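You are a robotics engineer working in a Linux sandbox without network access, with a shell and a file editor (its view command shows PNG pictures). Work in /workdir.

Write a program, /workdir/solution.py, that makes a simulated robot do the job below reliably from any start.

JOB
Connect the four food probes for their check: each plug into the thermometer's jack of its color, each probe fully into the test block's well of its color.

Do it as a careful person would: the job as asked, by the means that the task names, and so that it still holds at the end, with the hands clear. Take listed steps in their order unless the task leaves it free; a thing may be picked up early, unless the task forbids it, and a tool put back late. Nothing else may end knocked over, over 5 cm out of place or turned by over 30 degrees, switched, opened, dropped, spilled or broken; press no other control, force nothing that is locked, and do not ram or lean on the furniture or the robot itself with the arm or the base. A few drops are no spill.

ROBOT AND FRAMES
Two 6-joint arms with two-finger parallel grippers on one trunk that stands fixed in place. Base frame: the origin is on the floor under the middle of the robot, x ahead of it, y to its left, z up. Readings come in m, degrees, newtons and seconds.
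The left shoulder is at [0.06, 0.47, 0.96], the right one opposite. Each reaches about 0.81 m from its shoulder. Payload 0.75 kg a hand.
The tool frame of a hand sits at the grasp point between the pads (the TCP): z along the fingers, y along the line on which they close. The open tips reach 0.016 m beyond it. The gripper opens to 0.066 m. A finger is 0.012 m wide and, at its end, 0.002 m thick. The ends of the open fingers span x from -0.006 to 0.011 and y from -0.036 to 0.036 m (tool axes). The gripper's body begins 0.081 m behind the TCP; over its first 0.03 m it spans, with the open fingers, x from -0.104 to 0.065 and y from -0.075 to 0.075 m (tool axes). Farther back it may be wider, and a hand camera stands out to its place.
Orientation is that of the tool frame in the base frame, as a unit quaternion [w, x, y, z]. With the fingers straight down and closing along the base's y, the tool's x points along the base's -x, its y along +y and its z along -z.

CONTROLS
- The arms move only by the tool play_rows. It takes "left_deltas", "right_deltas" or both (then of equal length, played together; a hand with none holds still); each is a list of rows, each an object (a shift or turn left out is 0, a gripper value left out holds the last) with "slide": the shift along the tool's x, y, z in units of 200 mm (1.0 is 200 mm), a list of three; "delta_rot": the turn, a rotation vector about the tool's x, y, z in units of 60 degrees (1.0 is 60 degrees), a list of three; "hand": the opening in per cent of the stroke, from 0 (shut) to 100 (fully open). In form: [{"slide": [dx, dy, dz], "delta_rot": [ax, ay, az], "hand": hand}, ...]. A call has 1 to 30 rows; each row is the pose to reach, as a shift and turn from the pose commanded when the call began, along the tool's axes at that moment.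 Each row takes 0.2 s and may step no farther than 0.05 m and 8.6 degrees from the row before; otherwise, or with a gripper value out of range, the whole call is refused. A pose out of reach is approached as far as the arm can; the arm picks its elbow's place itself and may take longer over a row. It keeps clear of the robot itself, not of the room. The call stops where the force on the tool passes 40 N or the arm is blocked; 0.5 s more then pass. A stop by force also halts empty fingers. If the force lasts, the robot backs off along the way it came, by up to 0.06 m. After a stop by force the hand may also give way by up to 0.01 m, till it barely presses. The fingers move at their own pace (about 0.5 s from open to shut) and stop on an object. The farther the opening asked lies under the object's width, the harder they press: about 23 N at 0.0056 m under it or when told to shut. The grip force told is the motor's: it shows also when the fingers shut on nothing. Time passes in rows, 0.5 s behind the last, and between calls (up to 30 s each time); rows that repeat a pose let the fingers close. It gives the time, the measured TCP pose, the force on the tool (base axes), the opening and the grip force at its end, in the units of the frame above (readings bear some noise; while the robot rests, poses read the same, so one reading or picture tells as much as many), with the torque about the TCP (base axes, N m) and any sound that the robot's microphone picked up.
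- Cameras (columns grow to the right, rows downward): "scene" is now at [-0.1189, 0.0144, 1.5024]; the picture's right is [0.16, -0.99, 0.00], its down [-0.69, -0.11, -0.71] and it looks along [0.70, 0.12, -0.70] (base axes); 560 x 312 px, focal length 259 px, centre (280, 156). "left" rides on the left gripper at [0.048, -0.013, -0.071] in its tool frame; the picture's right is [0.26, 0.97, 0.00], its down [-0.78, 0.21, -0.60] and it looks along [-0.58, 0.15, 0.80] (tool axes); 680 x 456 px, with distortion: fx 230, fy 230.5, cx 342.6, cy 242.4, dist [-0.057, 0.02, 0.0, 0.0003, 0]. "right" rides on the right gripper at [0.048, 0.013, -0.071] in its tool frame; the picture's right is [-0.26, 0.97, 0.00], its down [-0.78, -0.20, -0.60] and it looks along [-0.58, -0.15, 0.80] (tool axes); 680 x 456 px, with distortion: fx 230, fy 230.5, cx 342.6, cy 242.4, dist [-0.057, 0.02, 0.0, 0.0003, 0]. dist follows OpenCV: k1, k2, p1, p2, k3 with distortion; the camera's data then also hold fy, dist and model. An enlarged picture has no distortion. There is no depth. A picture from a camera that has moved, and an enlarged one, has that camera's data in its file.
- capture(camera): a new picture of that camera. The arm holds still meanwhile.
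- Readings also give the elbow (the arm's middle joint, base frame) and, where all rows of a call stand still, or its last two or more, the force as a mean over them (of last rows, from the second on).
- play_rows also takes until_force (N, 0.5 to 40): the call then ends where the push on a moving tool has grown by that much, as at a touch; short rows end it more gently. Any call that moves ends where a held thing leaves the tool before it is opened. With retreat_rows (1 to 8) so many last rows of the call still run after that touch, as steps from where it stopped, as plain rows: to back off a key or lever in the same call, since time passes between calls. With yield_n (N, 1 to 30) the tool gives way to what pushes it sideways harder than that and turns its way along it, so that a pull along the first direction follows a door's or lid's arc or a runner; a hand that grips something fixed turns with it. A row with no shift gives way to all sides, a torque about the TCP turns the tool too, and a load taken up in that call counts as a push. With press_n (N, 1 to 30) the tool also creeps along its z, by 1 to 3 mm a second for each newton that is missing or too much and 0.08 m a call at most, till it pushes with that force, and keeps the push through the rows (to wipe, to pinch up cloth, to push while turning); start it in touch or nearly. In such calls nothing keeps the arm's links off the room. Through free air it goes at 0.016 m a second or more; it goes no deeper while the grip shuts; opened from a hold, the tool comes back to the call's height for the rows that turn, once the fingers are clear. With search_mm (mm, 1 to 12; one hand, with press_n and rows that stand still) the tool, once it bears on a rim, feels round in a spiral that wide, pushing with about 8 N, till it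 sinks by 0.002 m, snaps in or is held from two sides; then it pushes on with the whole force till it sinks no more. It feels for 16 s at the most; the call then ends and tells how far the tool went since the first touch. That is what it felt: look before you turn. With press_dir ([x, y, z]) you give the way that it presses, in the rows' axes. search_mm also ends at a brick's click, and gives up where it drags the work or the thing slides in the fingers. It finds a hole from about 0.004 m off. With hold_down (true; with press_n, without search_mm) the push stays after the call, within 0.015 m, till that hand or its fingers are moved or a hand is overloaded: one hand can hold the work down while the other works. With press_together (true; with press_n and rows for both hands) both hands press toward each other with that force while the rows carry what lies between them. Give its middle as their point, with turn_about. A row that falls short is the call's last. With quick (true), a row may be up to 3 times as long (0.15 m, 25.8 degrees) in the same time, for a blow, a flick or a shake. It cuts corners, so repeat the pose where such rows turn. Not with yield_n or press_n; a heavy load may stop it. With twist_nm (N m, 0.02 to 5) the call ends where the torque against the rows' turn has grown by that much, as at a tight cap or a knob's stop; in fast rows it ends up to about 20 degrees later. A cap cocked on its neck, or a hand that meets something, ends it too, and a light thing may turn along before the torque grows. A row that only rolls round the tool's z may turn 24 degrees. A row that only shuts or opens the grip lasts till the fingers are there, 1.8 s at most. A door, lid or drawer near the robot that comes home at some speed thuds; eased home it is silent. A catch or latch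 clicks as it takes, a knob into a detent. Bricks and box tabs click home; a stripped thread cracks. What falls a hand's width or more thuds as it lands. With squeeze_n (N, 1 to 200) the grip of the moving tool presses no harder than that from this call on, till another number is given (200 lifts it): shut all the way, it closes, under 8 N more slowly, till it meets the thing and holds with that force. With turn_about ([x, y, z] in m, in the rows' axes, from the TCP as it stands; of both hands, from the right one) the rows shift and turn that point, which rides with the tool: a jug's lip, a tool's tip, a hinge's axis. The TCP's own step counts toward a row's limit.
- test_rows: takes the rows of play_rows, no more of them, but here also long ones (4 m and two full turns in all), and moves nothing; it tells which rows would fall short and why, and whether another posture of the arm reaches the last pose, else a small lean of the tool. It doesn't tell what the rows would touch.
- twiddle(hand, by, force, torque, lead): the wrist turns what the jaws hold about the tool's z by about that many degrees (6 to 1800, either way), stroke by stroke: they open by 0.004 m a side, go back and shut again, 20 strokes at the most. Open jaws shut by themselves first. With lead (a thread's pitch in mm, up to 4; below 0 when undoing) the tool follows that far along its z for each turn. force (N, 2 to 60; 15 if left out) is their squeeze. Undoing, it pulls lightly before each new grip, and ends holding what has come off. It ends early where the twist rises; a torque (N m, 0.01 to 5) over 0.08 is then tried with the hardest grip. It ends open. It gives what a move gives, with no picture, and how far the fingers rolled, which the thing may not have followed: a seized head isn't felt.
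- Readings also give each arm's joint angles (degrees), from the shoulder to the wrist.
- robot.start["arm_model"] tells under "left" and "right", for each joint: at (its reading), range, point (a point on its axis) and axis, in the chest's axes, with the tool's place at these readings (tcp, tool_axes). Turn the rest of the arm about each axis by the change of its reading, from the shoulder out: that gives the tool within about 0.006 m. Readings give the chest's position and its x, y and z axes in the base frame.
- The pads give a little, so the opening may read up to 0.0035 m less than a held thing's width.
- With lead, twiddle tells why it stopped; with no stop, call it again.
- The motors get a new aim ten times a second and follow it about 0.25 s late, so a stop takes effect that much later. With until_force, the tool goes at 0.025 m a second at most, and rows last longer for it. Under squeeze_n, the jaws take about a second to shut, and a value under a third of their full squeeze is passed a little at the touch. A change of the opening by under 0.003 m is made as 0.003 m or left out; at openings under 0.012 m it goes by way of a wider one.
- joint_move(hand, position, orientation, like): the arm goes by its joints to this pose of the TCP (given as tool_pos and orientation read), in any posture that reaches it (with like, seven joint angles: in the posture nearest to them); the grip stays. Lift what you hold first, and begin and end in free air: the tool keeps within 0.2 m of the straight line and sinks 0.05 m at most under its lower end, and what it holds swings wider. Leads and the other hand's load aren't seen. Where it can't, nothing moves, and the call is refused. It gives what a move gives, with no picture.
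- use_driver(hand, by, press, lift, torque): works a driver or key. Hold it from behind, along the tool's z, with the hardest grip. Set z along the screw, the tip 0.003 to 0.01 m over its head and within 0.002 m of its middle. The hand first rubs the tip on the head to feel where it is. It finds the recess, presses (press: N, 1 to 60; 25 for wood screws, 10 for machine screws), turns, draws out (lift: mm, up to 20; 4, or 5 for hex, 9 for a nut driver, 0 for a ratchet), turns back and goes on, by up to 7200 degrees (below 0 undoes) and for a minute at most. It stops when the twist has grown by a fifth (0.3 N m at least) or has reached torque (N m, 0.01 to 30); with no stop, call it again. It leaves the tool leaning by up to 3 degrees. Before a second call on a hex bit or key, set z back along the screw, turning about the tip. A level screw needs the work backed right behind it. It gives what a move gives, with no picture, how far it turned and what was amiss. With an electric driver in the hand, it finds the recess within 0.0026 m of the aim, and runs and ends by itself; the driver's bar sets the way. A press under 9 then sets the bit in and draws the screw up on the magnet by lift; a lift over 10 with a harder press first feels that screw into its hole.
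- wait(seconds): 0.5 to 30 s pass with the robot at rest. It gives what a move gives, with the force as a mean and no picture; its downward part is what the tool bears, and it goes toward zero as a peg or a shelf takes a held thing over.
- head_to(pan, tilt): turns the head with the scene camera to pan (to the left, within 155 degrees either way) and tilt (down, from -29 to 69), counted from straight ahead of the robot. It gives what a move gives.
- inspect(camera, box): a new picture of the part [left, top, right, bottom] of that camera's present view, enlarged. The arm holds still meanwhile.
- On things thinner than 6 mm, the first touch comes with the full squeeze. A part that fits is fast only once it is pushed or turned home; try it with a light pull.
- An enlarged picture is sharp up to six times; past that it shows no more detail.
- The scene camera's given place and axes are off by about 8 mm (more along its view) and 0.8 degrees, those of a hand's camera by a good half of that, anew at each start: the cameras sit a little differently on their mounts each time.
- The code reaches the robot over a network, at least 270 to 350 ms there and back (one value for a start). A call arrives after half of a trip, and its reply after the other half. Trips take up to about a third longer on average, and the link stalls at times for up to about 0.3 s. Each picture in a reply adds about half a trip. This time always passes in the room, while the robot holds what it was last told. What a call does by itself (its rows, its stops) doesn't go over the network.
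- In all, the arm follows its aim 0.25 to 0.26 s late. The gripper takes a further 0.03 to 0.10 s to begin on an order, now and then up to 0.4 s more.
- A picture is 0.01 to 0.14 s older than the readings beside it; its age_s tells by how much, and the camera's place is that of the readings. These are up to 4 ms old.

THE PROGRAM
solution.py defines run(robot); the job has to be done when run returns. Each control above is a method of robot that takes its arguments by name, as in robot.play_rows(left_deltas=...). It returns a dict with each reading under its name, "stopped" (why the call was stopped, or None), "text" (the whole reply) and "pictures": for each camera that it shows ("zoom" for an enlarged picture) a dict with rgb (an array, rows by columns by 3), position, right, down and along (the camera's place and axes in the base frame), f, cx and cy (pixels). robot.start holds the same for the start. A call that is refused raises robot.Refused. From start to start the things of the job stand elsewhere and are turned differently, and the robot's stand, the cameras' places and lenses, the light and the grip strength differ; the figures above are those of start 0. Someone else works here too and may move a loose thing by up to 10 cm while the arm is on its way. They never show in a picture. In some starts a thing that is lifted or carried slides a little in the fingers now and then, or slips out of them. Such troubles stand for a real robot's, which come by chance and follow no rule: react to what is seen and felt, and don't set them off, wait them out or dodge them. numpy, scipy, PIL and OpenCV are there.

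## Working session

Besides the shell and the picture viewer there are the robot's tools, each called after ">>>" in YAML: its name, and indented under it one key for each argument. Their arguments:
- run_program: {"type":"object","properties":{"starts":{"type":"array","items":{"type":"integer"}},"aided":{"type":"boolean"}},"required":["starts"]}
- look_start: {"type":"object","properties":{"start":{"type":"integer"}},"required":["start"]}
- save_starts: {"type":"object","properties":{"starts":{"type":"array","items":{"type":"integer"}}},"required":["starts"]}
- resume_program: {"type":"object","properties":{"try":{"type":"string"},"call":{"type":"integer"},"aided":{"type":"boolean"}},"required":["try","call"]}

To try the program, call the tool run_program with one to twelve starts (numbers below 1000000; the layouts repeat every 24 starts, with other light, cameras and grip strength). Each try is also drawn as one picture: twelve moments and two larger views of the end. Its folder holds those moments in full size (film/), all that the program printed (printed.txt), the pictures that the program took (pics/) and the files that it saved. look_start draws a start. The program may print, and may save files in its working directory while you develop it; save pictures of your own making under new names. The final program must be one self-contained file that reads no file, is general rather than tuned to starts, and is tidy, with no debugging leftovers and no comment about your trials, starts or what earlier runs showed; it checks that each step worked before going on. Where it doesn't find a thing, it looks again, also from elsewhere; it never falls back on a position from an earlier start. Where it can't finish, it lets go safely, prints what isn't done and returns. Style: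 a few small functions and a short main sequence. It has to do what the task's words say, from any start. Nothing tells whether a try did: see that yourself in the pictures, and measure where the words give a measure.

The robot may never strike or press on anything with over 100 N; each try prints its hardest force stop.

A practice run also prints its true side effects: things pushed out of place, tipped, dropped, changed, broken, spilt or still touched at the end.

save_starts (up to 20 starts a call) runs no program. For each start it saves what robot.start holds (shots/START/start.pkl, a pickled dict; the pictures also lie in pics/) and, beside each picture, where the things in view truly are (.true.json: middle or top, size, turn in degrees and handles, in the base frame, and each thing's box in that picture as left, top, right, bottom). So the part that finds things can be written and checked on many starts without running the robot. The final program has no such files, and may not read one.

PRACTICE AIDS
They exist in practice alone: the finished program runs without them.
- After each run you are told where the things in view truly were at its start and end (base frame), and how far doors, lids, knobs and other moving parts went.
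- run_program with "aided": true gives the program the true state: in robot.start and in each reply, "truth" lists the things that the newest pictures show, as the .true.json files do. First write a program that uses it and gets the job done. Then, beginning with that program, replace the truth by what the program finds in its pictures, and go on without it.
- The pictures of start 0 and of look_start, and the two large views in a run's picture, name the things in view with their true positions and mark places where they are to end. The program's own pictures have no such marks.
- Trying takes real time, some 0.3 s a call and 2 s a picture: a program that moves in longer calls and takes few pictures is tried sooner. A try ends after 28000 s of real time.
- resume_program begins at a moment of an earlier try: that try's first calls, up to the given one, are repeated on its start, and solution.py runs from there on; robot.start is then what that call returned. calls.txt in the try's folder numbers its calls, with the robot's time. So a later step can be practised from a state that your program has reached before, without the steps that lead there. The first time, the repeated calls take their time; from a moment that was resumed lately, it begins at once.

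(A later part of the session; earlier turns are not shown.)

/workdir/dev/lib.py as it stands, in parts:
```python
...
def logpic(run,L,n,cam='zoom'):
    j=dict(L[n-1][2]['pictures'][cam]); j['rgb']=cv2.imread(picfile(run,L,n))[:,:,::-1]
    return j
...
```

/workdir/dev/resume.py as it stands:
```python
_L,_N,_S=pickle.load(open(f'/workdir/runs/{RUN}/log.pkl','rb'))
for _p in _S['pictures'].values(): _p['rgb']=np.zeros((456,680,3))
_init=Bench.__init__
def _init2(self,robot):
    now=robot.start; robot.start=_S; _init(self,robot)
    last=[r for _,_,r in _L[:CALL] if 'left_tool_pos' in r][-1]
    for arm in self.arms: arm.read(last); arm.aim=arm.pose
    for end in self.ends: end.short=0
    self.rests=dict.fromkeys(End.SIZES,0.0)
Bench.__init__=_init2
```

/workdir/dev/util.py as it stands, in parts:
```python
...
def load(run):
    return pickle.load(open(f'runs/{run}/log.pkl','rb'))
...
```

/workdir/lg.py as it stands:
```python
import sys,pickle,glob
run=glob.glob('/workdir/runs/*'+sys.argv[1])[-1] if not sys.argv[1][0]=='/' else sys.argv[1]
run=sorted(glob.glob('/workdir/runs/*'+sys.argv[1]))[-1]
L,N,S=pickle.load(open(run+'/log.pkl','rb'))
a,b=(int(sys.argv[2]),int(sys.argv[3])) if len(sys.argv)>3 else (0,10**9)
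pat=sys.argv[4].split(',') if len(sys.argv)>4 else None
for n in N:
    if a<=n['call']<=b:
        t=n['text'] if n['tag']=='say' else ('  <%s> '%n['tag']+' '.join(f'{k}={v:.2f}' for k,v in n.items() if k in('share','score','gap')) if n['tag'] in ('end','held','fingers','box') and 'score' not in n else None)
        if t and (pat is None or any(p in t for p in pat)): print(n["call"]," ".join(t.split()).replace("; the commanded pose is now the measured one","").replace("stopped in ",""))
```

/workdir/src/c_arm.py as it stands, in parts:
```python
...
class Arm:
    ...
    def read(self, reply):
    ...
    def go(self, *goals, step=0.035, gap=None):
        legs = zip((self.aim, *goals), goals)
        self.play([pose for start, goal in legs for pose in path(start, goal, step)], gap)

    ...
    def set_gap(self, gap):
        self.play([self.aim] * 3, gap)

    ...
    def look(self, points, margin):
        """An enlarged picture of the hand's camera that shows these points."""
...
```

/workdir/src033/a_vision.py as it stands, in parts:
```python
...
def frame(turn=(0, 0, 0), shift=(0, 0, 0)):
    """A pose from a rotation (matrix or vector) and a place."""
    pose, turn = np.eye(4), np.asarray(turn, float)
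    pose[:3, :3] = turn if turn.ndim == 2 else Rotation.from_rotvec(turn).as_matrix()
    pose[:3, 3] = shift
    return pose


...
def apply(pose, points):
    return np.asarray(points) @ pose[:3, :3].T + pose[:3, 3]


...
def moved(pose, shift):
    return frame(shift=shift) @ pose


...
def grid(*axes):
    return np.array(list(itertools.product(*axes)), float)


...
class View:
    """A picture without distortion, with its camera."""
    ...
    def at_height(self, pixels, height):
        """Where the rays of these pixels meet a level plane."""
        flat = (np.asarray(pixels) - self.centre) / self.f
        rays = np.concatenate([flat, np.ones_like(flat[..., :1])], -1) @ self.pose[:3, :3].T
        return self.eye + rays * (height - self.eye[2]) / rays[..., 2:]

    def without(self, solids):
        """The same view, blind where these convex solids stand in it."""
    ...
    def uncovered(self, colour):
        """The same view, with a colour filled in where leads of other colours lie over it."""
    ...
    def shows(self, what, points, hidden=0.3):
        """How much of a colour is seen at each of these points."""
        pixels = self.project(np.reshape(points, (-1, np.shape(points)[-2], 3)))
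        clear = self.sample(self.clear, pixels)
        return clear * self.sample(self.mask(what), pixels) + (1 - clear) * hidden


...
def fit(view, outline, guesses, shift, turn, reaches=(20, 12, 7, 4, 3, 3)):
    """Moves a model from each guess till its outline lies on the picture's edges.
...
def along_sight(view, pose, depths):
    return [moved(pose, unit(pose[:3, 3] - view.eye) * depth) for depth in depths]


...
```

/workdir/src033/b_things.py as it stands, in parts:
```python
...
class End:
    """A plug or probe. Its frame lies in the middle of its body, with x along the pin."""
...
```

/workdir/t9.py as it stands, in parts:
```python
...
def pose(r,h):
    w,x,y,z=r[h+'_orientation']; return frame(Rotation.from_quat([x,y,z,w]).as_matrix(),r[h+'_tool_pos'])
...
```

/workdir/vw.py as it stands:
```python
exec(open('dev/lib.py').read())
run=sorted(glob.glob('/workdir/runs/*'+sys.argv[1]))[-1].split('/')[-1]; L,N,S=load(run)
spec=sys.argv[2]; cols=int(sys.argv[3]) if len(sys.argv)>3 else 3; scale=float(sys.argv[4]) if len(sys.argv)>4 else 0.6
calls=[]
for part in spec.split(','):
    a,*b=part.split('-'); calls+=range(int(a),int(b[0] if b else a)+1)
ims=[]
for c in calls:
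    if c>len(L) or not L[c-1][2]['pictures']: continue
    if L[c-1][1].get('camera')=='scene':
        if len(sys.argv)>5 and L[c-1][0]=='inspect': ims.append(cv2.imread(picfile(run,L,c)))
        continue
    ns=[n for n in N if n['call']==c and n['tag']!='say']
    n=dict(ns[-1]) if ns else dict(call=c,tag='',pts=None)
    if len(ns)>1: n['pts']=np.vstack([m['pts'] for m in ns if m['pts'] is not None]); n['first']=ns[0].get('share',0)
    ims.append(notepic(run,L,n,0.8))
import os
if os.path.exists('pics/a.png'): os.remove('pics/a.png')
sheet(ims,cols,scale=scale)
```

View /workdir/pics/a.png

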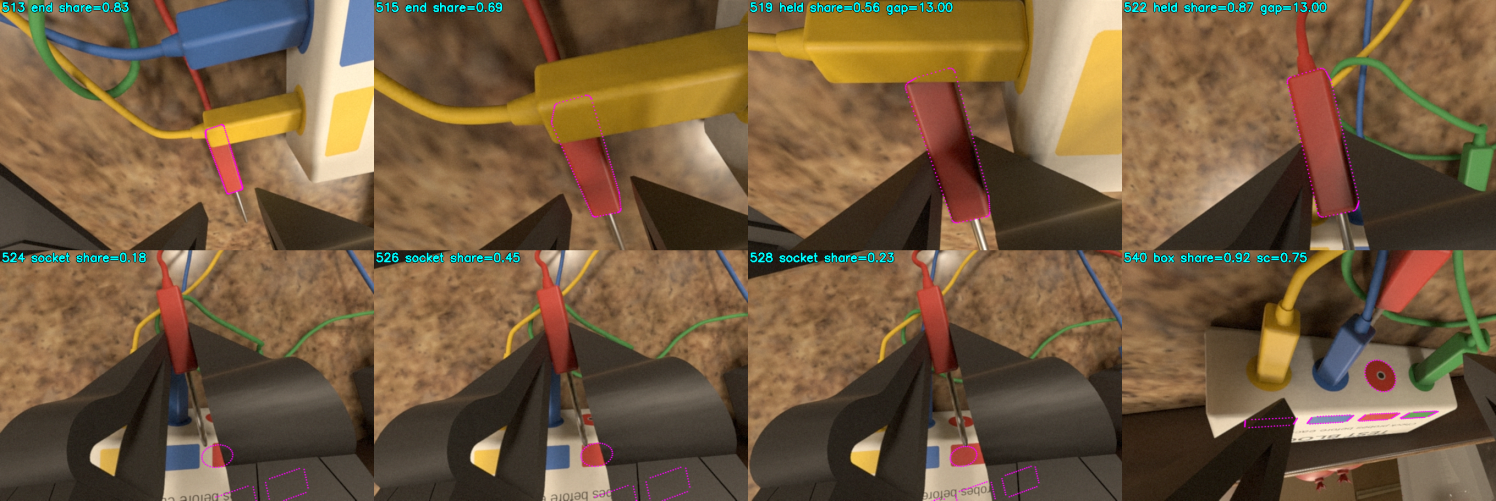

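View /workdir/pics/b.png

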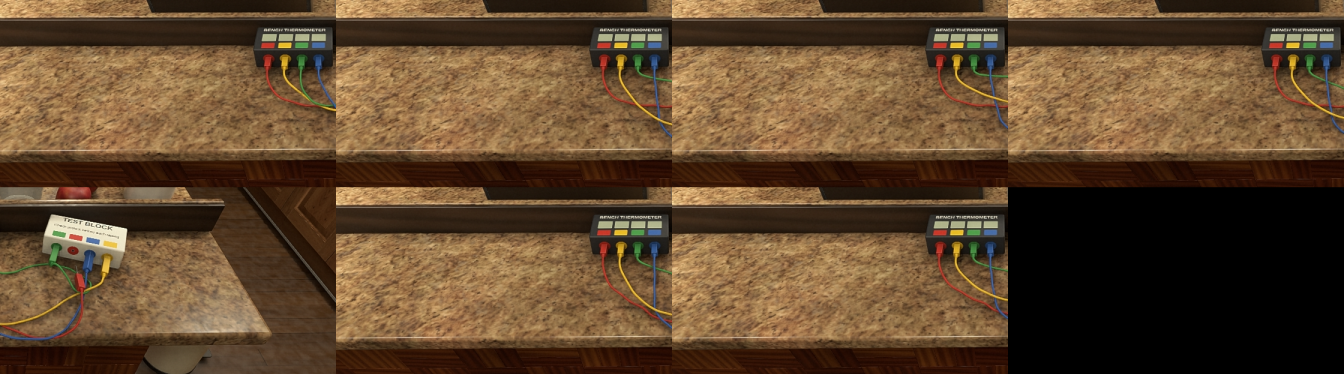

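```bash
cd /workdir && cat mkx.sh mkr.sh; ls dev; cat dev/lib.py; cat dev/x$(ls dev | grep '^x' | sed 's/x//;s/.py//' | sort -n | tail -1).py
```

```text
#!/bin/bash
# mkx.sh RUN CALL experiment.py : the run's own program, replayed, then the experiment
cd /workdir; (cat runs/$1/solution.py; echo; echo "RUN, CALL = '$1', $2"; cat $3 dev/replay.py) > solution.py
#!/bin/bash
# mkr.sh RUN CALL : the present source, going on from a moment of RUN where both hands are empty
cd /workdir; (cat src/[a-y]_*.py src/z_dev.py; echo; echo "RUN, CALL = '$1', $2"; cat dev/resume.py) > solution.py
arm.py
cases.py
chain.py
e1.py
e2.py
e3.py
e4.py
e5.py
e6.py
e7.py
e8.py
fingers.pkl
force1.py
kin.py
lib.py
lib0.py
mounts.pkl
replay.py
resume.py
shape.py
sol_014.py
src_014
util.py
vis.py
x1.py
x2.py
x3.py
x4.py
x5.py
import glob, json, sys, pickle
src=''.join(open(f).read() for f in sorted(glob.glob('/workdir/src/[a-y]_*.py')))
NOTES=[]
def note(tag,view=None,outline=None,pose=None,**k): NOTES.append(dict(tag=tag,view=view,outline=outline,pose=pose,**k))
def say(*a): pass
exec(src)
exec(open('/workdir/dev/util.py').read())
def pic(run,n,cam='zoom'):
    j=json.load(open(f'/workdir/runs/{run}/pics/{n:03d}_{cam}.json'))
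    j['rgb']=cv2.imread(f'/workdir/runs/{run}/pics/{n:03d}_{cam}.png')[:,:,::-1]
    return j
def picfile(run,L,n):
    fs=sorted(f for f in glob.glob(f'/workdir/runs/{run}/pics/*.png') if not f.split('/')[-1].startswith('000')); fs.sort(key=lambda f:int(f.split('/')[-1].split('_')[0]))
    k=sum(len(r['pictures']) for _,_,r in L[:n-1])
    return fs[k]
def logpic(run,L,n,cam='zoom'):
    j=dict(L[n-1][2]['pictures'][cam]); j['rgb']=cv2.imread(picfile(run,L,n))[:,:,::-1]
    return j
def overview(run):
    L,N,S=load(run)
    ns=[i+1 for i,(n,k,r) in enumerate(L) if n=='inspect' and k['camera']=='scene'][:2]
    t=[logpic(run,L,n) for n in ns]
    T={}
    for r in [S]+[L[n-1][2] for n in [ns[0]-1]+ns]:
        T.update({x['name']:x for x in r.get('truth',[])})
    return View({**t[0],'rgb':np.hstack([x['rgb'] for x in t])}),T
def bgr(v): return np.ascontiguousarray(v.rgb.clip(0,255).astype(np.uint8)[:,:,::-1])
def notepic(run,L,n,gain=1.0):
    """picture of a note with its outline"""
    k=max(i+1 for i in range(n['call']) if L[i][2]['pictures'])
    im=cv2.imread(picfile(run,L,k)); im=(255*(im/255)**gain).astype(np.uint8)
    if n['pts'] is not None:
        for u in n['pts'][::2]:
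            if abs(u).max()<3000: cv2.circle(im,(int(u[0]*16),int(u[1]*16)),12,(255,0,255),-1,cv2.LINE_AA,4)
    txt=f"{n['call']} {n['tag']} "+' '.join(f'{k}={v:.2f}' if isinstance(v,(float,np.floating)) else f'{k}={v}' for k,v in n.items() if k not in ('call','tag','pts','pose','clear','shape') and not isinstance(v,np.ndarray))
    cv2.putText(im,txt,(3,20),0,0.7,(0,0,0),4); cv2.putText(im,txt,(3,20),0,0.7,(255,255,0),2)
    return im
def plot(series,w=400,h=300,title=''):
    im=np.full((h,w,3),255,np.uint8); A=np.vstack([np.c_[x,y] for x,y in series]); lo,hi=A.min(0),A.max(0); sp=np.maximum(hi-lo,1e-9)
    f=lambda p:(int(30+(p[0]-lo[0])/sp[0]*(w-40)),int(h-20-(p[1]-lo[1])/sp[1]*(h-40)))
    cv2.line(im,f((lo[0],0)),f((hi[0],0)),(200,200,200)); cv2.line(im,f((0,lo[1])),f((0,hi[1])),(200,200,200))
    for (x,y),c in zip(series,itertools.cycle([(255,0,0),(0,150,0),(0,0,255),(0,150,200),(150,0,150),(0,0,0)])):
        for p in zip(x,y): cv2.circle(im,f(p),2,c,-1)
    cv2.putText(im,f'{title} x {lo[0]:.3g}..{hi[0]:.3g} y {lo[1]:.3g}..{hi[1]:.3g}',(3,12),0,0.4,(0,0,0),1)
    return im

def true_end(T,kind,col):
    e=End(kind,col); c=np.array(T[e.name]['centre']); ends=np.array(T[col+' lead']['corners'])
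    p=ends[np.argmin(np.linalg.norm(ends-c,axis=1))]; d=c-p
    return frame([0,0,np.arctan2(d[1],d[0])],p)@frame(shift=[e.length/2+.008,0,0])
def true_box(T,kind):
    t=T['bench thermometer' if kind=='plug' else 'test block']; return frame([0,0,np.radians(t['yaw']+90)],t['centre'])@frame(shift=[-0.039,0,0.002])
def experiment(v):
    bench=v['Bench']; arm,helper=bench.arms; end=[e for e in bench.ends if e.name=='green plug'][0]
    start=arm.aim; f0=arm.force; p0=arm.pose[:3,3]; h0=helper.aim; q0=helper.pose[:3,3]
    for d,h in WAY:
        try:
            if h is not None: helper.go(moved(h0,h),step=0.005)
            if d is not None: arm.go(moved(start,d),step=0.01)
        except Trouble as t: print(t); break
        r=LOG[-1][2]; arm.read(r); helper.read(r)
        print(d,h,np.round((arm.pose[:3,3]-p0)*1e3),np.round(arm.force-f0,1),np.round((helper.pose[:3,3]-q0)*1e3,1),helper.force)
        arm.robot.inspect(camera='scene',box=[175,140,300,210])
WAY=[([-0.035,-0.01,-0.012],None),(None,[0,0,0.012]),(None,[0,0,0.024]),([-0.06,-0.02,-0.012],None),([-0.09,-0.03,-0.012],None),([-0.12,-0.03,-0.012],None)]
```

```bash
cd /workdir && cat dev/replay.py; cat > dev/x6.py <<'E'
def experiment(v):
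    bench=v['Bench']; arm=bench.arms[1]
    print(arm.force, arm.gap)
    arm.set_gap(0.05)
    print(arm.force, arm.gap, arm.pose[:3,3])
    p=arm.pose[:3,3].copy()
    arm.go(moved(arm.aim,0.07*Z),step=0.02)
    arm.look(p+grid((-0.05,0.05),(-0.05,0.05),[0]),10)
E
./mkx.sh 034_start111 237 dev/x6.py
cat > t36.py <<'E'
exec(open('dev/lib.py').read())
res=[]
for run in sorted(glob.glob('/workdir/runs/03[2-4]_*'))+sorted(glob.glob('/workdir/runs/02[4-7]_*')):
    run=run.split('/')[-1]
    try: L,N,S=load(run)
    except Exception as e: continue
    cur=None
    for n in N:
        if n['tag']=='say' and n['text'].startswith('plan'): cur=End(n['text'].split()[2],n['text'].split()[1])
        if n['tag']=='end' and n['share']>0.4 and cur is not None:
            res.append((run,n['call'],cur.kind,cur.colour,n['pose'],n['pts'],n['clear'],n['shape']))
print(len(res))
pickle.dump(res,open('dev/ends.pkl','wb'))
E
python3 t36.py; sed -n 1,20p dev/util.py
```

```text
import glob, sys
class Done(BaseException): pass
class Replay:
    """Serves the first n logged replies, then hands the program's state to an experiment."""
    def __init__(s, robot, run, n, experiment):
        s.robot, s.n, s.i, s.k, s.experiment, s.state = robot, n, 0, 0, experiment, 'replay'
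        s.L, _, start = pickle.load(open(f'/workdir/runs/{run}/log.pkl', 'rb'))
        s.files = sorted((f for f in glob.glob(f'/workdir/runs/{run}/pics/*.png') if not f.split('/')[-1].startswith('000')),key=lambda f:int(f.split('/')[-1].split('_')[0]))
        s.start = start
        for c, p in start['pictures'].items(): p['rgb'] = np.zeros((456, 680, 3), np.uint8) if c != 'scene' else np.zeros((312, 560, 3), np.uint8)
        s.Refused = getattr(robot, 'Refused', KeyError)
    def __getattr__(s, name):
        def call(**k):
            if s.state == 'dead': raise Done()
            if s.state == 'replay' and s.i == s.n:
                s.state = 'live'
                if s.experiment:
                    f, v = sys._getframe(), {}
                    while f:
                        for a, b in f.f_locals.items():
                            v.setdefault(a, b); v.setdefault(type(b).__name__, b)
                        f = f.f_back
                    try: s.experiment(v)
                    finally: s.state = 'dead'
                    raise Done()
            if s.state == 'live': return getattr(s.robot, name)(**k)
            nm, _, r = s.L[s.i]; s.i += 1
            assert nm == name, (s.i, nm, name)
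            r = {**r, 'pictures': {c: dict(p) for c, p in r['pictures'].items()}}
            for p in r['pictures'].values():
                p['rgb'] = cv2.imread(s.files[s.k])[:, :, ::-1]; s.k += 1
            return r
        return call
def show(n0):
    for n in NOTES[n0:]:
        if n['tag'] == 'say': print(' '.join(n['text'].split()).replace('; the commanded pose is now the measured one', ''))
def run(robot):
    try: _run(Replay(Recorder(robot), RUN, CALL, experiment))
    except Done: pass
    finally: pickle.dump((LOG, NOTES, {}), open('log.pkl', 'wb'))
526
import pickle
np.set_printoptions(precision=4,suppress=True,linewidth=200)
def load(run):
    return pickle.load(open(f'runs/{run}/log.pkl','rb'))
def draw(view,outline,pose,img=None):
    if img is None: img=np.ascontiguousarray(view.rgb.clip(0,255).astype(np.uint8)[:,:,::-1])
    for what,p,o in outline((inv(pose)@view.pose)[:3,3]):
        for u in view.project(apply(pose,p)): cv2.circle(img,(int(u[0]*16),int(u[1]*16)),10,(255,0,255),-1,cv2.LINE_AA,4)
    return img
def sheet(ims,cols,name='pics/a.png',scale=1):
    H=max(i.shape[0] for i in ims); W=max(i.shape[1] for i in ims)
    pad=[np.pad(i,((0,H-i.shape[0]),(0,W-i.shape[1]),(0,0))) for i in ims]
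    while len(pad)%cols: pad.append(np.zeros((H,W,3),np.uint8))
    im=np.vstack([np.hstack(pad[r:r+cols]) for r in range(0,len(pad),cols)])
    cv2.imwrite(name,cv2.resize(im,None,fx=scale,fy=scale,interpolation=cv2.INTER_AREA))
def mm(T):
    t=twist(T); return f"{np.round(t[:3]*1e3,2)} {np.round(np.degrees(t[3:]),2)}"
def show(trace,pad=25,scale=3,gain=1.0):
    v=trace[0][0]; px=np.vstack([t[2] for t in trace]); px=px[v.holds(px)]; lo=np.maximum(px.min(0)-pad,0).astype(int); hi=np.minimum(px.max(0)+pad,v.size).astype(int)
    im=np.ascontiguousarray((255*(v.rgb/255).clip(0,1)**gain).astype(np.uint8)[lo[1]:hi[1],lo[0]:hi[0],::-1]); im=cv2.resize(im,None,fx=scale,fy=scale,interpolation=cv2.INTER_CUBIC)
```

>>> resume_program:
  try: "034_start111"
  call: 237

```text
start 111: the program ran to its end; ended at 394 s after 3 calls; force stops 0; side effects: none; picture: runs/035_start111/film.png
truly, at the start (base frame, m): yellow lead middle [0.314, 0.026, 0.913]; yellow plug middle [0.321, 0.276, 0.916], turned -72.0 degrees; yellow probe middle [0.306, -0.25, 0.917], turned -151.0 degrees; blue lead middle [0.368, 0.012, 0.913]; blue plug middle [0.372, 0.262, 0.916], turned -57.0 degrees; blue probe middle [0.365, -0.264, 0.917], turned -178.0 degrees; red lead middle [0.387, -0.114, 0.913]; red plug middle [0.378, 0.136, 0.916], turned -110.0 degrees; red probe middle [0.395, -0.39, 0.917], turned -45.0 degrees; green lead middle [0.434, -0.01, 0.913]; green plug middle [0.432, 0.24, 0.916], turned -62.0 degrees; green probe middle [0.436, -0.286, 0.917], turned -102.0 degrees; bench thermometer middle [0.511, 0.077, 0.938], turned -85.0 degrees; test block middle [0.505, -0.228, 0.938], turned -94.0 degrees; measuring jug middle [0.675, -0.06,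 0.982], turned 20.0 degrees; pomegranate middle [0.65, -0.195, 0.954], turned -90.0 degrees
truly, at the end (base frame, m): yellow lead middle [0.3, -0.03, 0.915]; yellow plug middle [0.474, 0.098, 0.94], turned -9.0 degrees; yellow probe middle [0.31, -0.262, 0.917], turned 160.0 degrees; blue lead middle [0.298, -0.064, 0.916]; blue plug middle [0.474, 0.026, 0.94], turned -86.0 degrees; blue probe middle [0.357, -0.25, 0.917], turned -98.0 degrees; red lead middle [0.388, -0.048, 0.917]; red plug middle [0.474, 0.133, 0.94], turned -76.0 degrees; red probe middle [0.408, -0.318, 0.917], turned 11.0 degrees; green lead middle [0.405, -0.076, 0.919]; green plug middle [0.474, 0.062, 0.94], turned -74.0 degrees; green probe middle [0.431, -0.332, 0.917], turned 174.0 degrees; test block middle [0.524, -0.232, 0.938], turned -90.0 degrees; pomegranate middle [0.65, -0.195, 0.954], turned -90.0 degrees; utensil crock middle [0.7, -0.4, 0.99], turned -90.0 degrees; pomegranate middle [0.735, -0.235, 0.955], turned -20.0 degrees
truly, parts that move: steel roll-top box lid turns from 0 (shut) to 78 (open) degrees: -0 at the start, -0 to -0 on the way, -0 at the end
[-2.8 -1.3 23.3] 0.0261
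[1.03 0.06 1.8 ] 0.0506 [ 0.4253 -0.3083  0.941 ]
```

View /workdir/runs/035_start111/pics/001_zoom.png

```text
The path /workdir/runs/035_start111/pics/001_zoom.png does not exist. Please provide a valid path.
```

```bash
cd /workdir && ls runs/035_start111/pics; python3 - <<'E'
exec(open('dev/lib.py').read())
L,N,S=load('034_start111')
for c in (235,237,238,239): print(c,L[c-1][2]['right_tool_pos'],L[c-1][2]['right_ft_force'])
for n in N:
    if n['call'] in(236,) and n['tag']=='end': print(n['pose'])
E
```

```text
280_zoom.json
280_zoom.png
235 [0.4282, -0.3165, 0.9494] [0.1, 0.8, 1.8]
237 [0.4302, -0.3178, 0.9406] [-2.8, -1.3, 23.3]
238 [0.4305, -0.3175, 0.9407] [-3.2, -1.0, 23.9]
239 [0.4273, -0.3115, 0.9604] [-2.0, -1.6, -1.6]
[[-0.124   0.9923 -0.0001  0.4195]
 [-0.9923 -0.124   0.0028 -0.3023]
 [ 0.0028  0.0005  1.      0.9153]
 [ 0.      0.      0.      1.    ]]
```

View /workdir/runs/035_start111/pics/280_zoom.png

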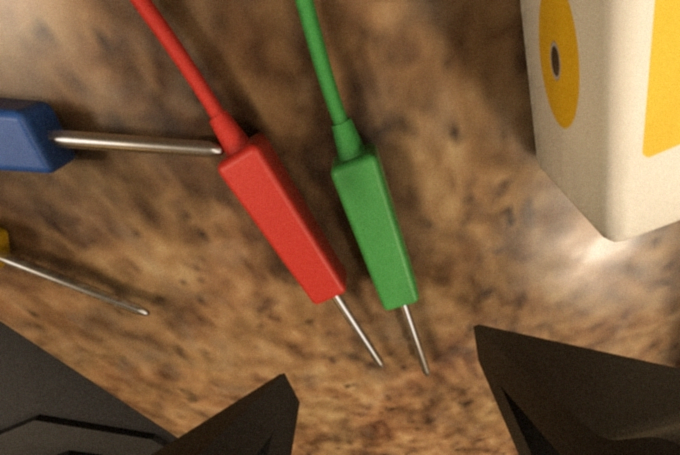

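```bash
cd /workdir && cat > t37.py <<'E'
exec(open('dev/lib.py').read())
res=pickle.load(open('dev/ends.pkl','rb')); out=[]; cache={}
def tail(view,end,pose):
    pts=grid(-end.length/2-np.array([0.006,0.009,0.012,0.015]),np.linspace(-0.004,0.004,9),(-0.003,0))
    return view.shows(end.colour,apply(pose,pts).reshape(4,-1,3),hidden=0).max(1).mean()
for run,call,kind,col,pose,pts,clear,shape in res:
    if run not in cache: cache={run:load(run)}
    L,N,S=cache[run]
    try: view=View(logpic(run,L,call))
    except Exception as e: continue
    view.clear=np.unpackbits(clear)[:shape[0]*shape[1]].reshape(shape).astype(np.float32)
    end=End(kind,col); view=view.uncovered(col)
    mid=(pts.max(0)+pts.min(0))/2
    g=frame(pose[:3,:3],view.at_height(mid,pose[2,3]))
    p,share=fit(view,end.outline,along_sight(view,g,(-0.01,0,0.01)),0.015,0.1)
    if share<0.4: continue
    v=view.without([apply(p,grid((-end.length/2-.001,end.length/2+.001),*[(-.008,.008)]*2))])
    out.append((tail(v,end,p),tail(v,end,p@frame(Z*np.pi)),run,call,end.name))
out.sort(key=lambda o:o[0]-o[1])
print(len(out))
for o in out[:25]: print(round(o[0],2),round(o[1],2),o[2:])
print(np.percentile([o[0] for o in out],[1,5,25,50]),np.percentile([o[1] for o in out],[50,90,95,99]))
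E
python3 t37.py
```

```text
511
0.0 1.0 ('033_start104', 339, 'blue probe')
0.0 1.0 ('026_start81', 300, 'blue probe')
0.0 1.0 ('026_start81', 316, 'blue probe')
0.0 0.92 ('034_start111', 383, 'green probe')
0.0 0.75 ('026_start81', 302, 'blue probe')
0.0 0.75 ('026_start81', 318, 'blue probe')
0.0 0.5 ('033_start104', 341, 'blue probe')
0.0 0.5 ('034_start111', 385, 'green probe')
1.0 0.78 ('034_start111', 471, 'green probe')
1.0 0.75 ('024_start79', 141, 'green plug')
1.0 0.5 ('034_start111', 473, 'green probe')
0.96 0.0 ('034_start111', 513, 'red probe')
1.0 0.02 ('034_start106', 342, 'blue probe')
1.0 0.02 ('034_start116', 316, 'blue probe')
0.98 0.0 ('034_start111', 515, 'red probe')
1.0 0.02 ('033_start106', 334, 'blue probe')
1.0 0.01 ('034_start116', 314, 'blue probe')
1.0 0.01 ('034_start106', 344, 'blue probe')
1.0 0.01 ('033_start106', 332, 'blue probe')
1.0 0.01 ('033_start106', 348, 'blue probe')
1.0 0.0 ('033_start106', 350, 'blue probe')
1.0 0.0 ('034_start114', 229, 'green probe')
1.0 0.0 ('033_start104', 254, 'green probe')
1.0 0.0 ('034_start111', 266, 'red probe')
1.0 0.0 ('024_start75', 316, 'blue probe')
[0. 1. 1. 1.] [0.     0.     0.0005 0.75  ]
```

```bash
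cd /workdir && python3 lg.py 034_start114 305 402 "plan,settle,gap,TROUBLE,hold,tips,pin,rest,STOP,crowd,miss,push" | cut -c1-130;  python3 vw.py 034_start114 315-317,340-343,366-400 4 0.55
```

```text
308 rest probe 0.003 False
308 plan blue probe right 12 0 [0. 0. 0.] [0. 0. 0.] at [-139.4 -92.2 -23. ] [ 0. 0. -65.6]
313 crowd [-0.005 0.007 -0.016 0.001 -0.011] [0.0, 0.0, 0.0, 0.0, 0.0]
315 crowd [-0.005 0.007 -0.016 0.001 -0.011] [0.0, 0.0, 0.0, 0.0, 0.0]
316 settle [ 0.1 -0.3 -1.8] [-0.1 0.3 0.1] [1.2 0.3 1.3]
317 settle [ 0. -0.1 -0.1] [-0.1 0.1 0.2] [-0.2 -0.3 1.8]
318 gap 0.0166
320 settle [ 0.8 -0.6 3. ] [ 0.1 -0.2 0.3] [-0.4 -0.4 2.1]
321 settle [ 0.3 -2.3 3. ] [ 0.8 -0.1 -0.4] [0.1 0.1 0.5]
322 settle [-0.3 -1.6 3. ] [ 0.7 -0.1 -0.3] [ 0.1 0.4 -0.9]
323 settle [-0.6 0.7 1.9] [ 0.2 -0.1 -0.1] [ 1.2 1.8 -1.1]
324 gap 0.0166
326 settle [-0.2 1.2 1.9] [0. 0. 0.3] [ 1.9 1.7 -1.9]
327 settle [-0.3 -1. 0.4] [ 0.4 -0.2 0. ] [ 1.3 0.1 -3. ]
328 gap 0.0166
332 TROUBLE blue probe the fingers did not get it alone
337 rest probe 0.003 False
337 plan blue probe right 12 0 [0. 0. 0.] [0. 0. 0.] at [-137.2 -90.5 -23. ] [ 0. 0. -68.6]
342 crowd [ 0.007 -0.016 0.001 -0.011 -0.005] [0.0, 0.0, 0.0, 0.0, 0.0]
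344 crowd [ 0.007 -0.016 0.001 -0.011 -0.005] [0.0, 0.0, 0.0, 0.0, 0.0]
345 settle [-1.3 -0.2 -4.5] [0.1 0.1 0.9] [-3.1 -1.9 16.3]
346 gap 0.0166
348 settle [-0.2 1.2 -1.9] [-0.6 0. 0.1] [ 1.7 0.3 13.1]
349 gap 0.0166
351 settle [ 0.3 -1.8 0.1] [ 0.4 -0. 0.1] [-6.6 -4.8 16.7]
352 gap 0.0166
356 TROUBLE blue probe the fingers did not get it alone
361 rest probe 0.003 False
361 plan yellow probe right 12 0 [0. 0. 0.] [0. 0. 0.] at [-169.9 -36.9 -23. ] [ 0. 0. -71.6]
366 crowd [-0.005 0.007 -0.016 0.001 -0.011] [0.11, 0.09, 0.11, 0.11, 0.11]
368 crowd [-0.005 0.007 -0.016 0.001 -0.011] [0.09, 0.07, 0.1, 0.08, 0.1]
369 settle [ 1. -0.7 -1.8] [-0.2 0.1 -0.1] [0.5 0.9 1.8]
370 settle [ 0.9 -0.7 -1.4] [-0.1 0.1 0. ] [-2.6 -1.2 6.1]
371 settle [ 1. -0.7 -1.5] [-0.1 0.1 0. ] [-2.6 -1.6 9.3]
372 gap 0.0133
374 <held> share=0.44 gap=13.30
374 hold [7.6 0.8 7.1] [-0. -3.2 -0.7] foreign 0.0
374 tips -12.6 -9.5
377 <held> share=0.47 gap=13.00
377 hold [ 4.5 -0.2 2.2] [-0. 13.7 0.5] foreign 0.0
377 tips -13.9 -15.5
379 pin [-24. 10.9 11. ] [ 0.1 -0.8 -0.6] slip [-2.5 -0.1 -0.1] [-0. -1. -0.7] 0.89 0.3
381 pin [-10. 2.1 2.8] [ 0.1 -1.2 -1.3] slip [0.9 0. 1.5] [-0. -1.7 -1.1] 0.91 0.39
381 miss [ 0. 1.8 -0.3]
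383 pin [-10.9 -0.2 4.2] [ 0.4 -1.6 -1.1] slip [-0.9 -0. 1.2] [-0. -1.6 -0.9] 0.88 0.35
383 miss [ 0. -0.5 0.7]
385 push [-0.1 1.1 -0.6] [-0.9 0.6 -1.9] 0.185
386 push [ 0.6 2.8 -0.7] [-3.7 1.2 -1.9] 0.185
387 push [ 0.6 3.5 -0.7] [-4.7 1.4 -1.5] 0.184
388 push [ 0.7 4. -0.6] [-6.1 2.2 -3. ] 0.183
389 push [ 1.1 4.6 -0.4] [-7.7 1.5 -3.8] 0.183
390 push [ 1.1 5.4 -0.2] [-10.6 2.6 -3.9] 0.182
391 pin [-6.9 10. -1.7] [ 0.2 -1.7 -0.4] slip [ 1.1 -0. 3.9] [-0. -1.7 -0. ] 0.83 0.11
393 settle [-13.5 -6.6 -9.4] [ 0.2 -1.5 1.1] [0.9 0.3 1.3]
394 settle [-11. -5.2 -7.7] [-0.4 -1.4 0.5] [-3.8 -7.4 22.3]
397 TROUBLE yellow probe it does not show in the fingers
402 rest probe 0.003 False
402 plan yellow probe right 12 0 [0. 0. 0.] [0. 0. 0.] at [-89.3 -49. -23. ] [ 0. 0. -11.6]
```

View /workdir/pics/a.png

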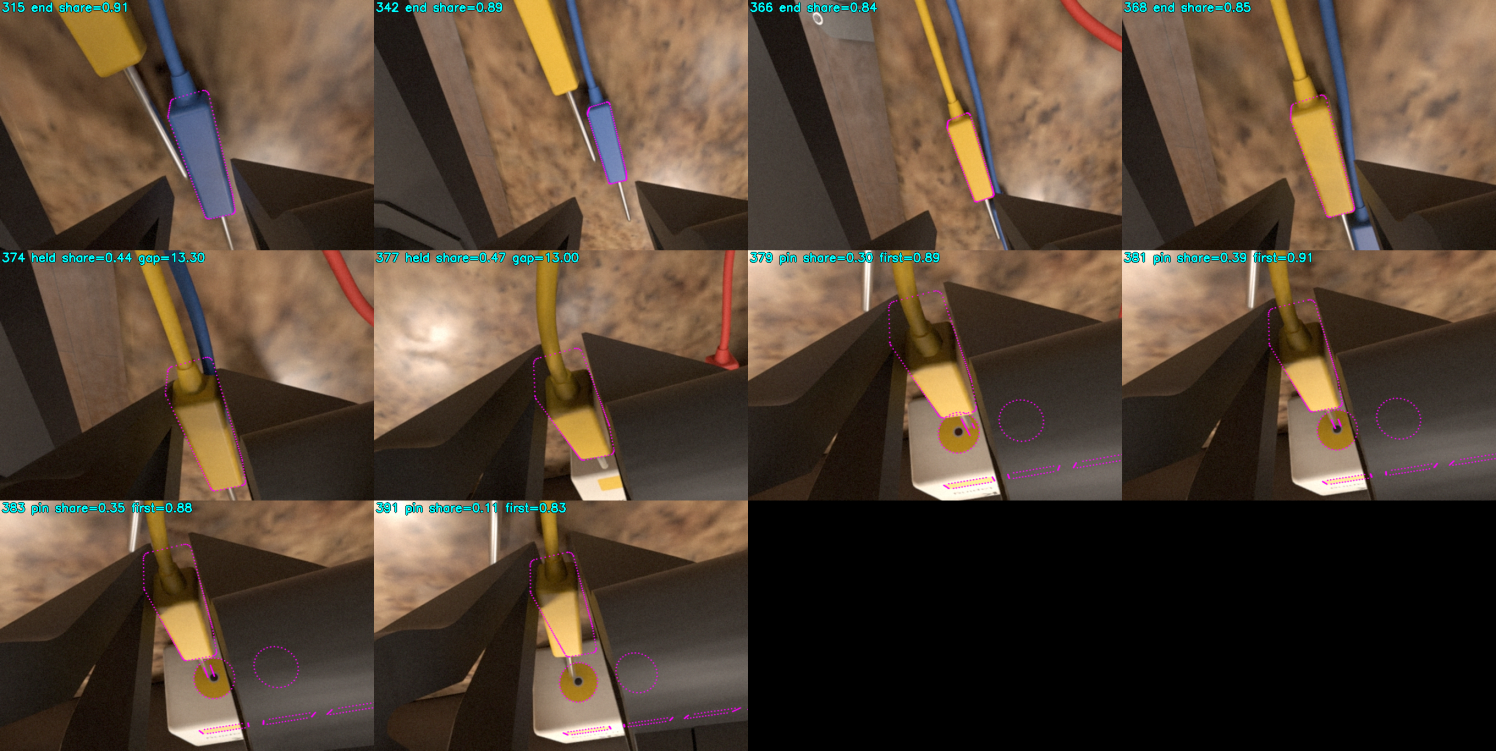

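```bash
cd /workdir && cat > t38.py <<'E'
exec(open('dev/lib.py').read())
import re
rows=[]
for run in sorted(glob.glob('/workdir/runs/03[2-9]_*')+glob.glob('/workdir/runs/02[4-7]_*')+glob.glob('/workdir/runs/0[4-9]?_*')):
    run=run.split('/')[-1]
    try: L,N,S=load(run)
    except Exception as e: continue
    if not S: continue
    cur=None
    for n in N:
        t=n.get('text','')
        if t.startswith('plan'): cur=dict(run=run,call=n['call'],name=' '.join(t.split()[1:3]),gap=None,sh=[],tips=[],pin=[],res=''); rows.append(cur)
        if cur is None: continue
        if t.startswith('gap'): cur['gap']=float(t.split()[1])*1e3
        if n['tag']=='held': cur['sh'].append(round(float(n['share']),2))
        if n['tag']=='pin': cur['pin'].append(round(float(n['share']),2))
        if t.startswith('tips'): cur['tips'].append(float(t.split()[2]))
        if t.startswith('TROUBLE'): cur['res']+='!'+' '.join(t.split()[3:9])
        if t.startswith('push') and 'snap' in t: cur['res']='ok'
rows=[r for r in rows if r['sh']]
for kind in('plug','probe'):
    ok=[r for r in rows if r['res']=='ok' and kind in r['name']]
    print(kind,len(ok),'gap',np.percentile([r['gap'] for r in ok],[0,5,50,95,100]),'share',np.percentile([min(r['sh']) for r in ok],[0,2,5,25,50]),'pin',np.percentile([min(r['pin']) for r in ok],[0,2,5,25,50]),'up',np.percentile(sum([r['tips'] for r in ok],[]),[0,2,50,98,100]))
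for r in rows:
    if r['res']!='ok' or min(r['sh'])<0.55 or min(r['pin'])<0.4 or r['gap']>(13.2 if 'probe' in r['name'] else 12.3): print(r['run'],r['call'],r['name'],round(r['gap'],1),r['sh'],r['tips'],r['pin'][:6],r['res'])
E
python3 t38.py
```

```text
plug 109 gap [11.7 11.8 11.9 12.2 12.3] share [0.46   0.5032 0.542  0.62   0.71  ] pin [0.34   0.3916 0.404  0.45   0.48  ] up [-7.  -5.5 -4.4 -2.6 -2.1]
probe 99 gap [12.7 12.7 12.9 13.  13.2] share [0.6    0.6496 0.699  0.76   0.8   ] pin [0.65   0.6596 0.67   0.745  0.8   ] up [-6.4   -6.1   -5.1    0.612  1.7  ]
024_start109 144 yellow plug 11.8 [0.71] [6.2] [] !it does not sit well in
024_start73 362 yellow probe 12.8 [0.88, 0.91] [-5.4, -4.5] [0.92] !it or its socket is lost
024_start75 38 blue plug 11.7 [0.73, 0.59] [-4.5, -3.5] [0.6, 0.47, 0.34] ok
024_start75 154 red plug 12.0 [0.71, 0.57] [-4.4, -3.4] [0.61, 0.46, 0.38] ok
024_start79 83 green plug 11.8 [0.77, 0.71] [-4.2, -4.4] [0.69] !it or its socket is lost
024_start79 136 green plug 11.8 [0.62, 0.86] [-5.7, -5.9] [0.84] !it or its socket is lost
024_start80 81 green plug 11.9 [0.73, 0.73] [-5.3, -4.7] [0.63] !it or its socket is lost
024_start81 88 green plug 11.9 [0.72, 0.46] [-4.6, -4.6] [0.54, 0.56, 0.53, 0.45] ok
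024_start81 356 yellow probe 12.9 [0.87, 0.91] [-3.2, -3.2] [0.9] !it or its socket is lost
024_start81 382 yellow probe 12.9 [0.79, 0.9] [-4.3, -4.3] [0.91] !it or its socket is lost
024_start81 451 yellow probe 12.9 [0.79, 0.89] [-3.9, -4.3] [0.88] !it or its socket is lost
024_start81 478 yellow probe 12.9 [0.79, 0.91] [-4.8, -4.8] [0.91] !it or its socket is lost
024_start81 505 yellow probe 12.9 [0.9, 0.91] [-4.1, -4.0] [0.9] !it or its socket is lost
024_start81 532 yellow probe 12.9 [0.89, 0.92] [-3.9, -4.1] [0.91] !it or its socket is lost
026_start79 96 blue plug 11.8 [0.78, 0.49] [-5.1, -5.1] [0.63, 0.58, 0.54, 0.55, 0.53] ok
026_start79 360 yellow probe 12.7 [0.88, 0.88] [-5.3, -5.0] [0.85, 0.86, 0.84] ok!it is not in sight!it is not in sight!it is not in sight
026_start80 53 green plug 11.9 [0.73] [-5.3] [] !stopped in row 12 (right hand):
026_start80 128 yellow plug 11.9 [0.85, 0.76] [-2.8, -4.1] [0.63, 0.63, 0.62, 0.59, 0.46] !it did not snap home
032_start79 32 blue plug 11.8 [0.8, 0.52] [-5.0, -4.8] [0.67, 0.63, 0.62, 0.5] ok
032_start79 75 blue plug 11.8 [0.69, 0.5] [-4.4, -4.9] [0.5, 0.47, 0.44, 0.4] ok
032_start79 190 red plug 11.8 [0.79, 0.64] [-4.0, -4.4] [0.57, 0.49, 0.39] ok
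032_start80 81 blue plug 11.9 [0.75, 0.53] [-5.5, -4.7] [0.53, 0.59, 0.56, 0.41] ok
032_start80 381 yellow probe 12.9 [0.83, 0.87] [-5.4, -5.3] [0.85, 0.86, 0.86, 0.86, 0.85, 0.86] !it can't be lined up with
033_start104 334 blue probe 12.9 [0.89, 0.88] [-4.5, -4.6] [0.61, 0.71, 0.71] !it did not snap home
034_start106 83 green plug 12.0 [0.71, 0.53] [-4.4, -5.2] [0.53, 0.46, 0.41] ok
034_start111 378 green probe 13.0 [0.86, 0.7] [1.2, 0.3] [0.65, 0.59, 0.61, 0.61] !it did not snap home
034_start111 508 red probe 13.0 [0.56, 0.87] [-3.8, -1.5] [] !its socket does not show!stopped in row 6 (right hand):
034_start114 361 yellow probe 13.3 [0.44, 0.47] [-9.5, -15.5] [0.3, 0.39, 0.35, 0.11] !it does not show in the
```

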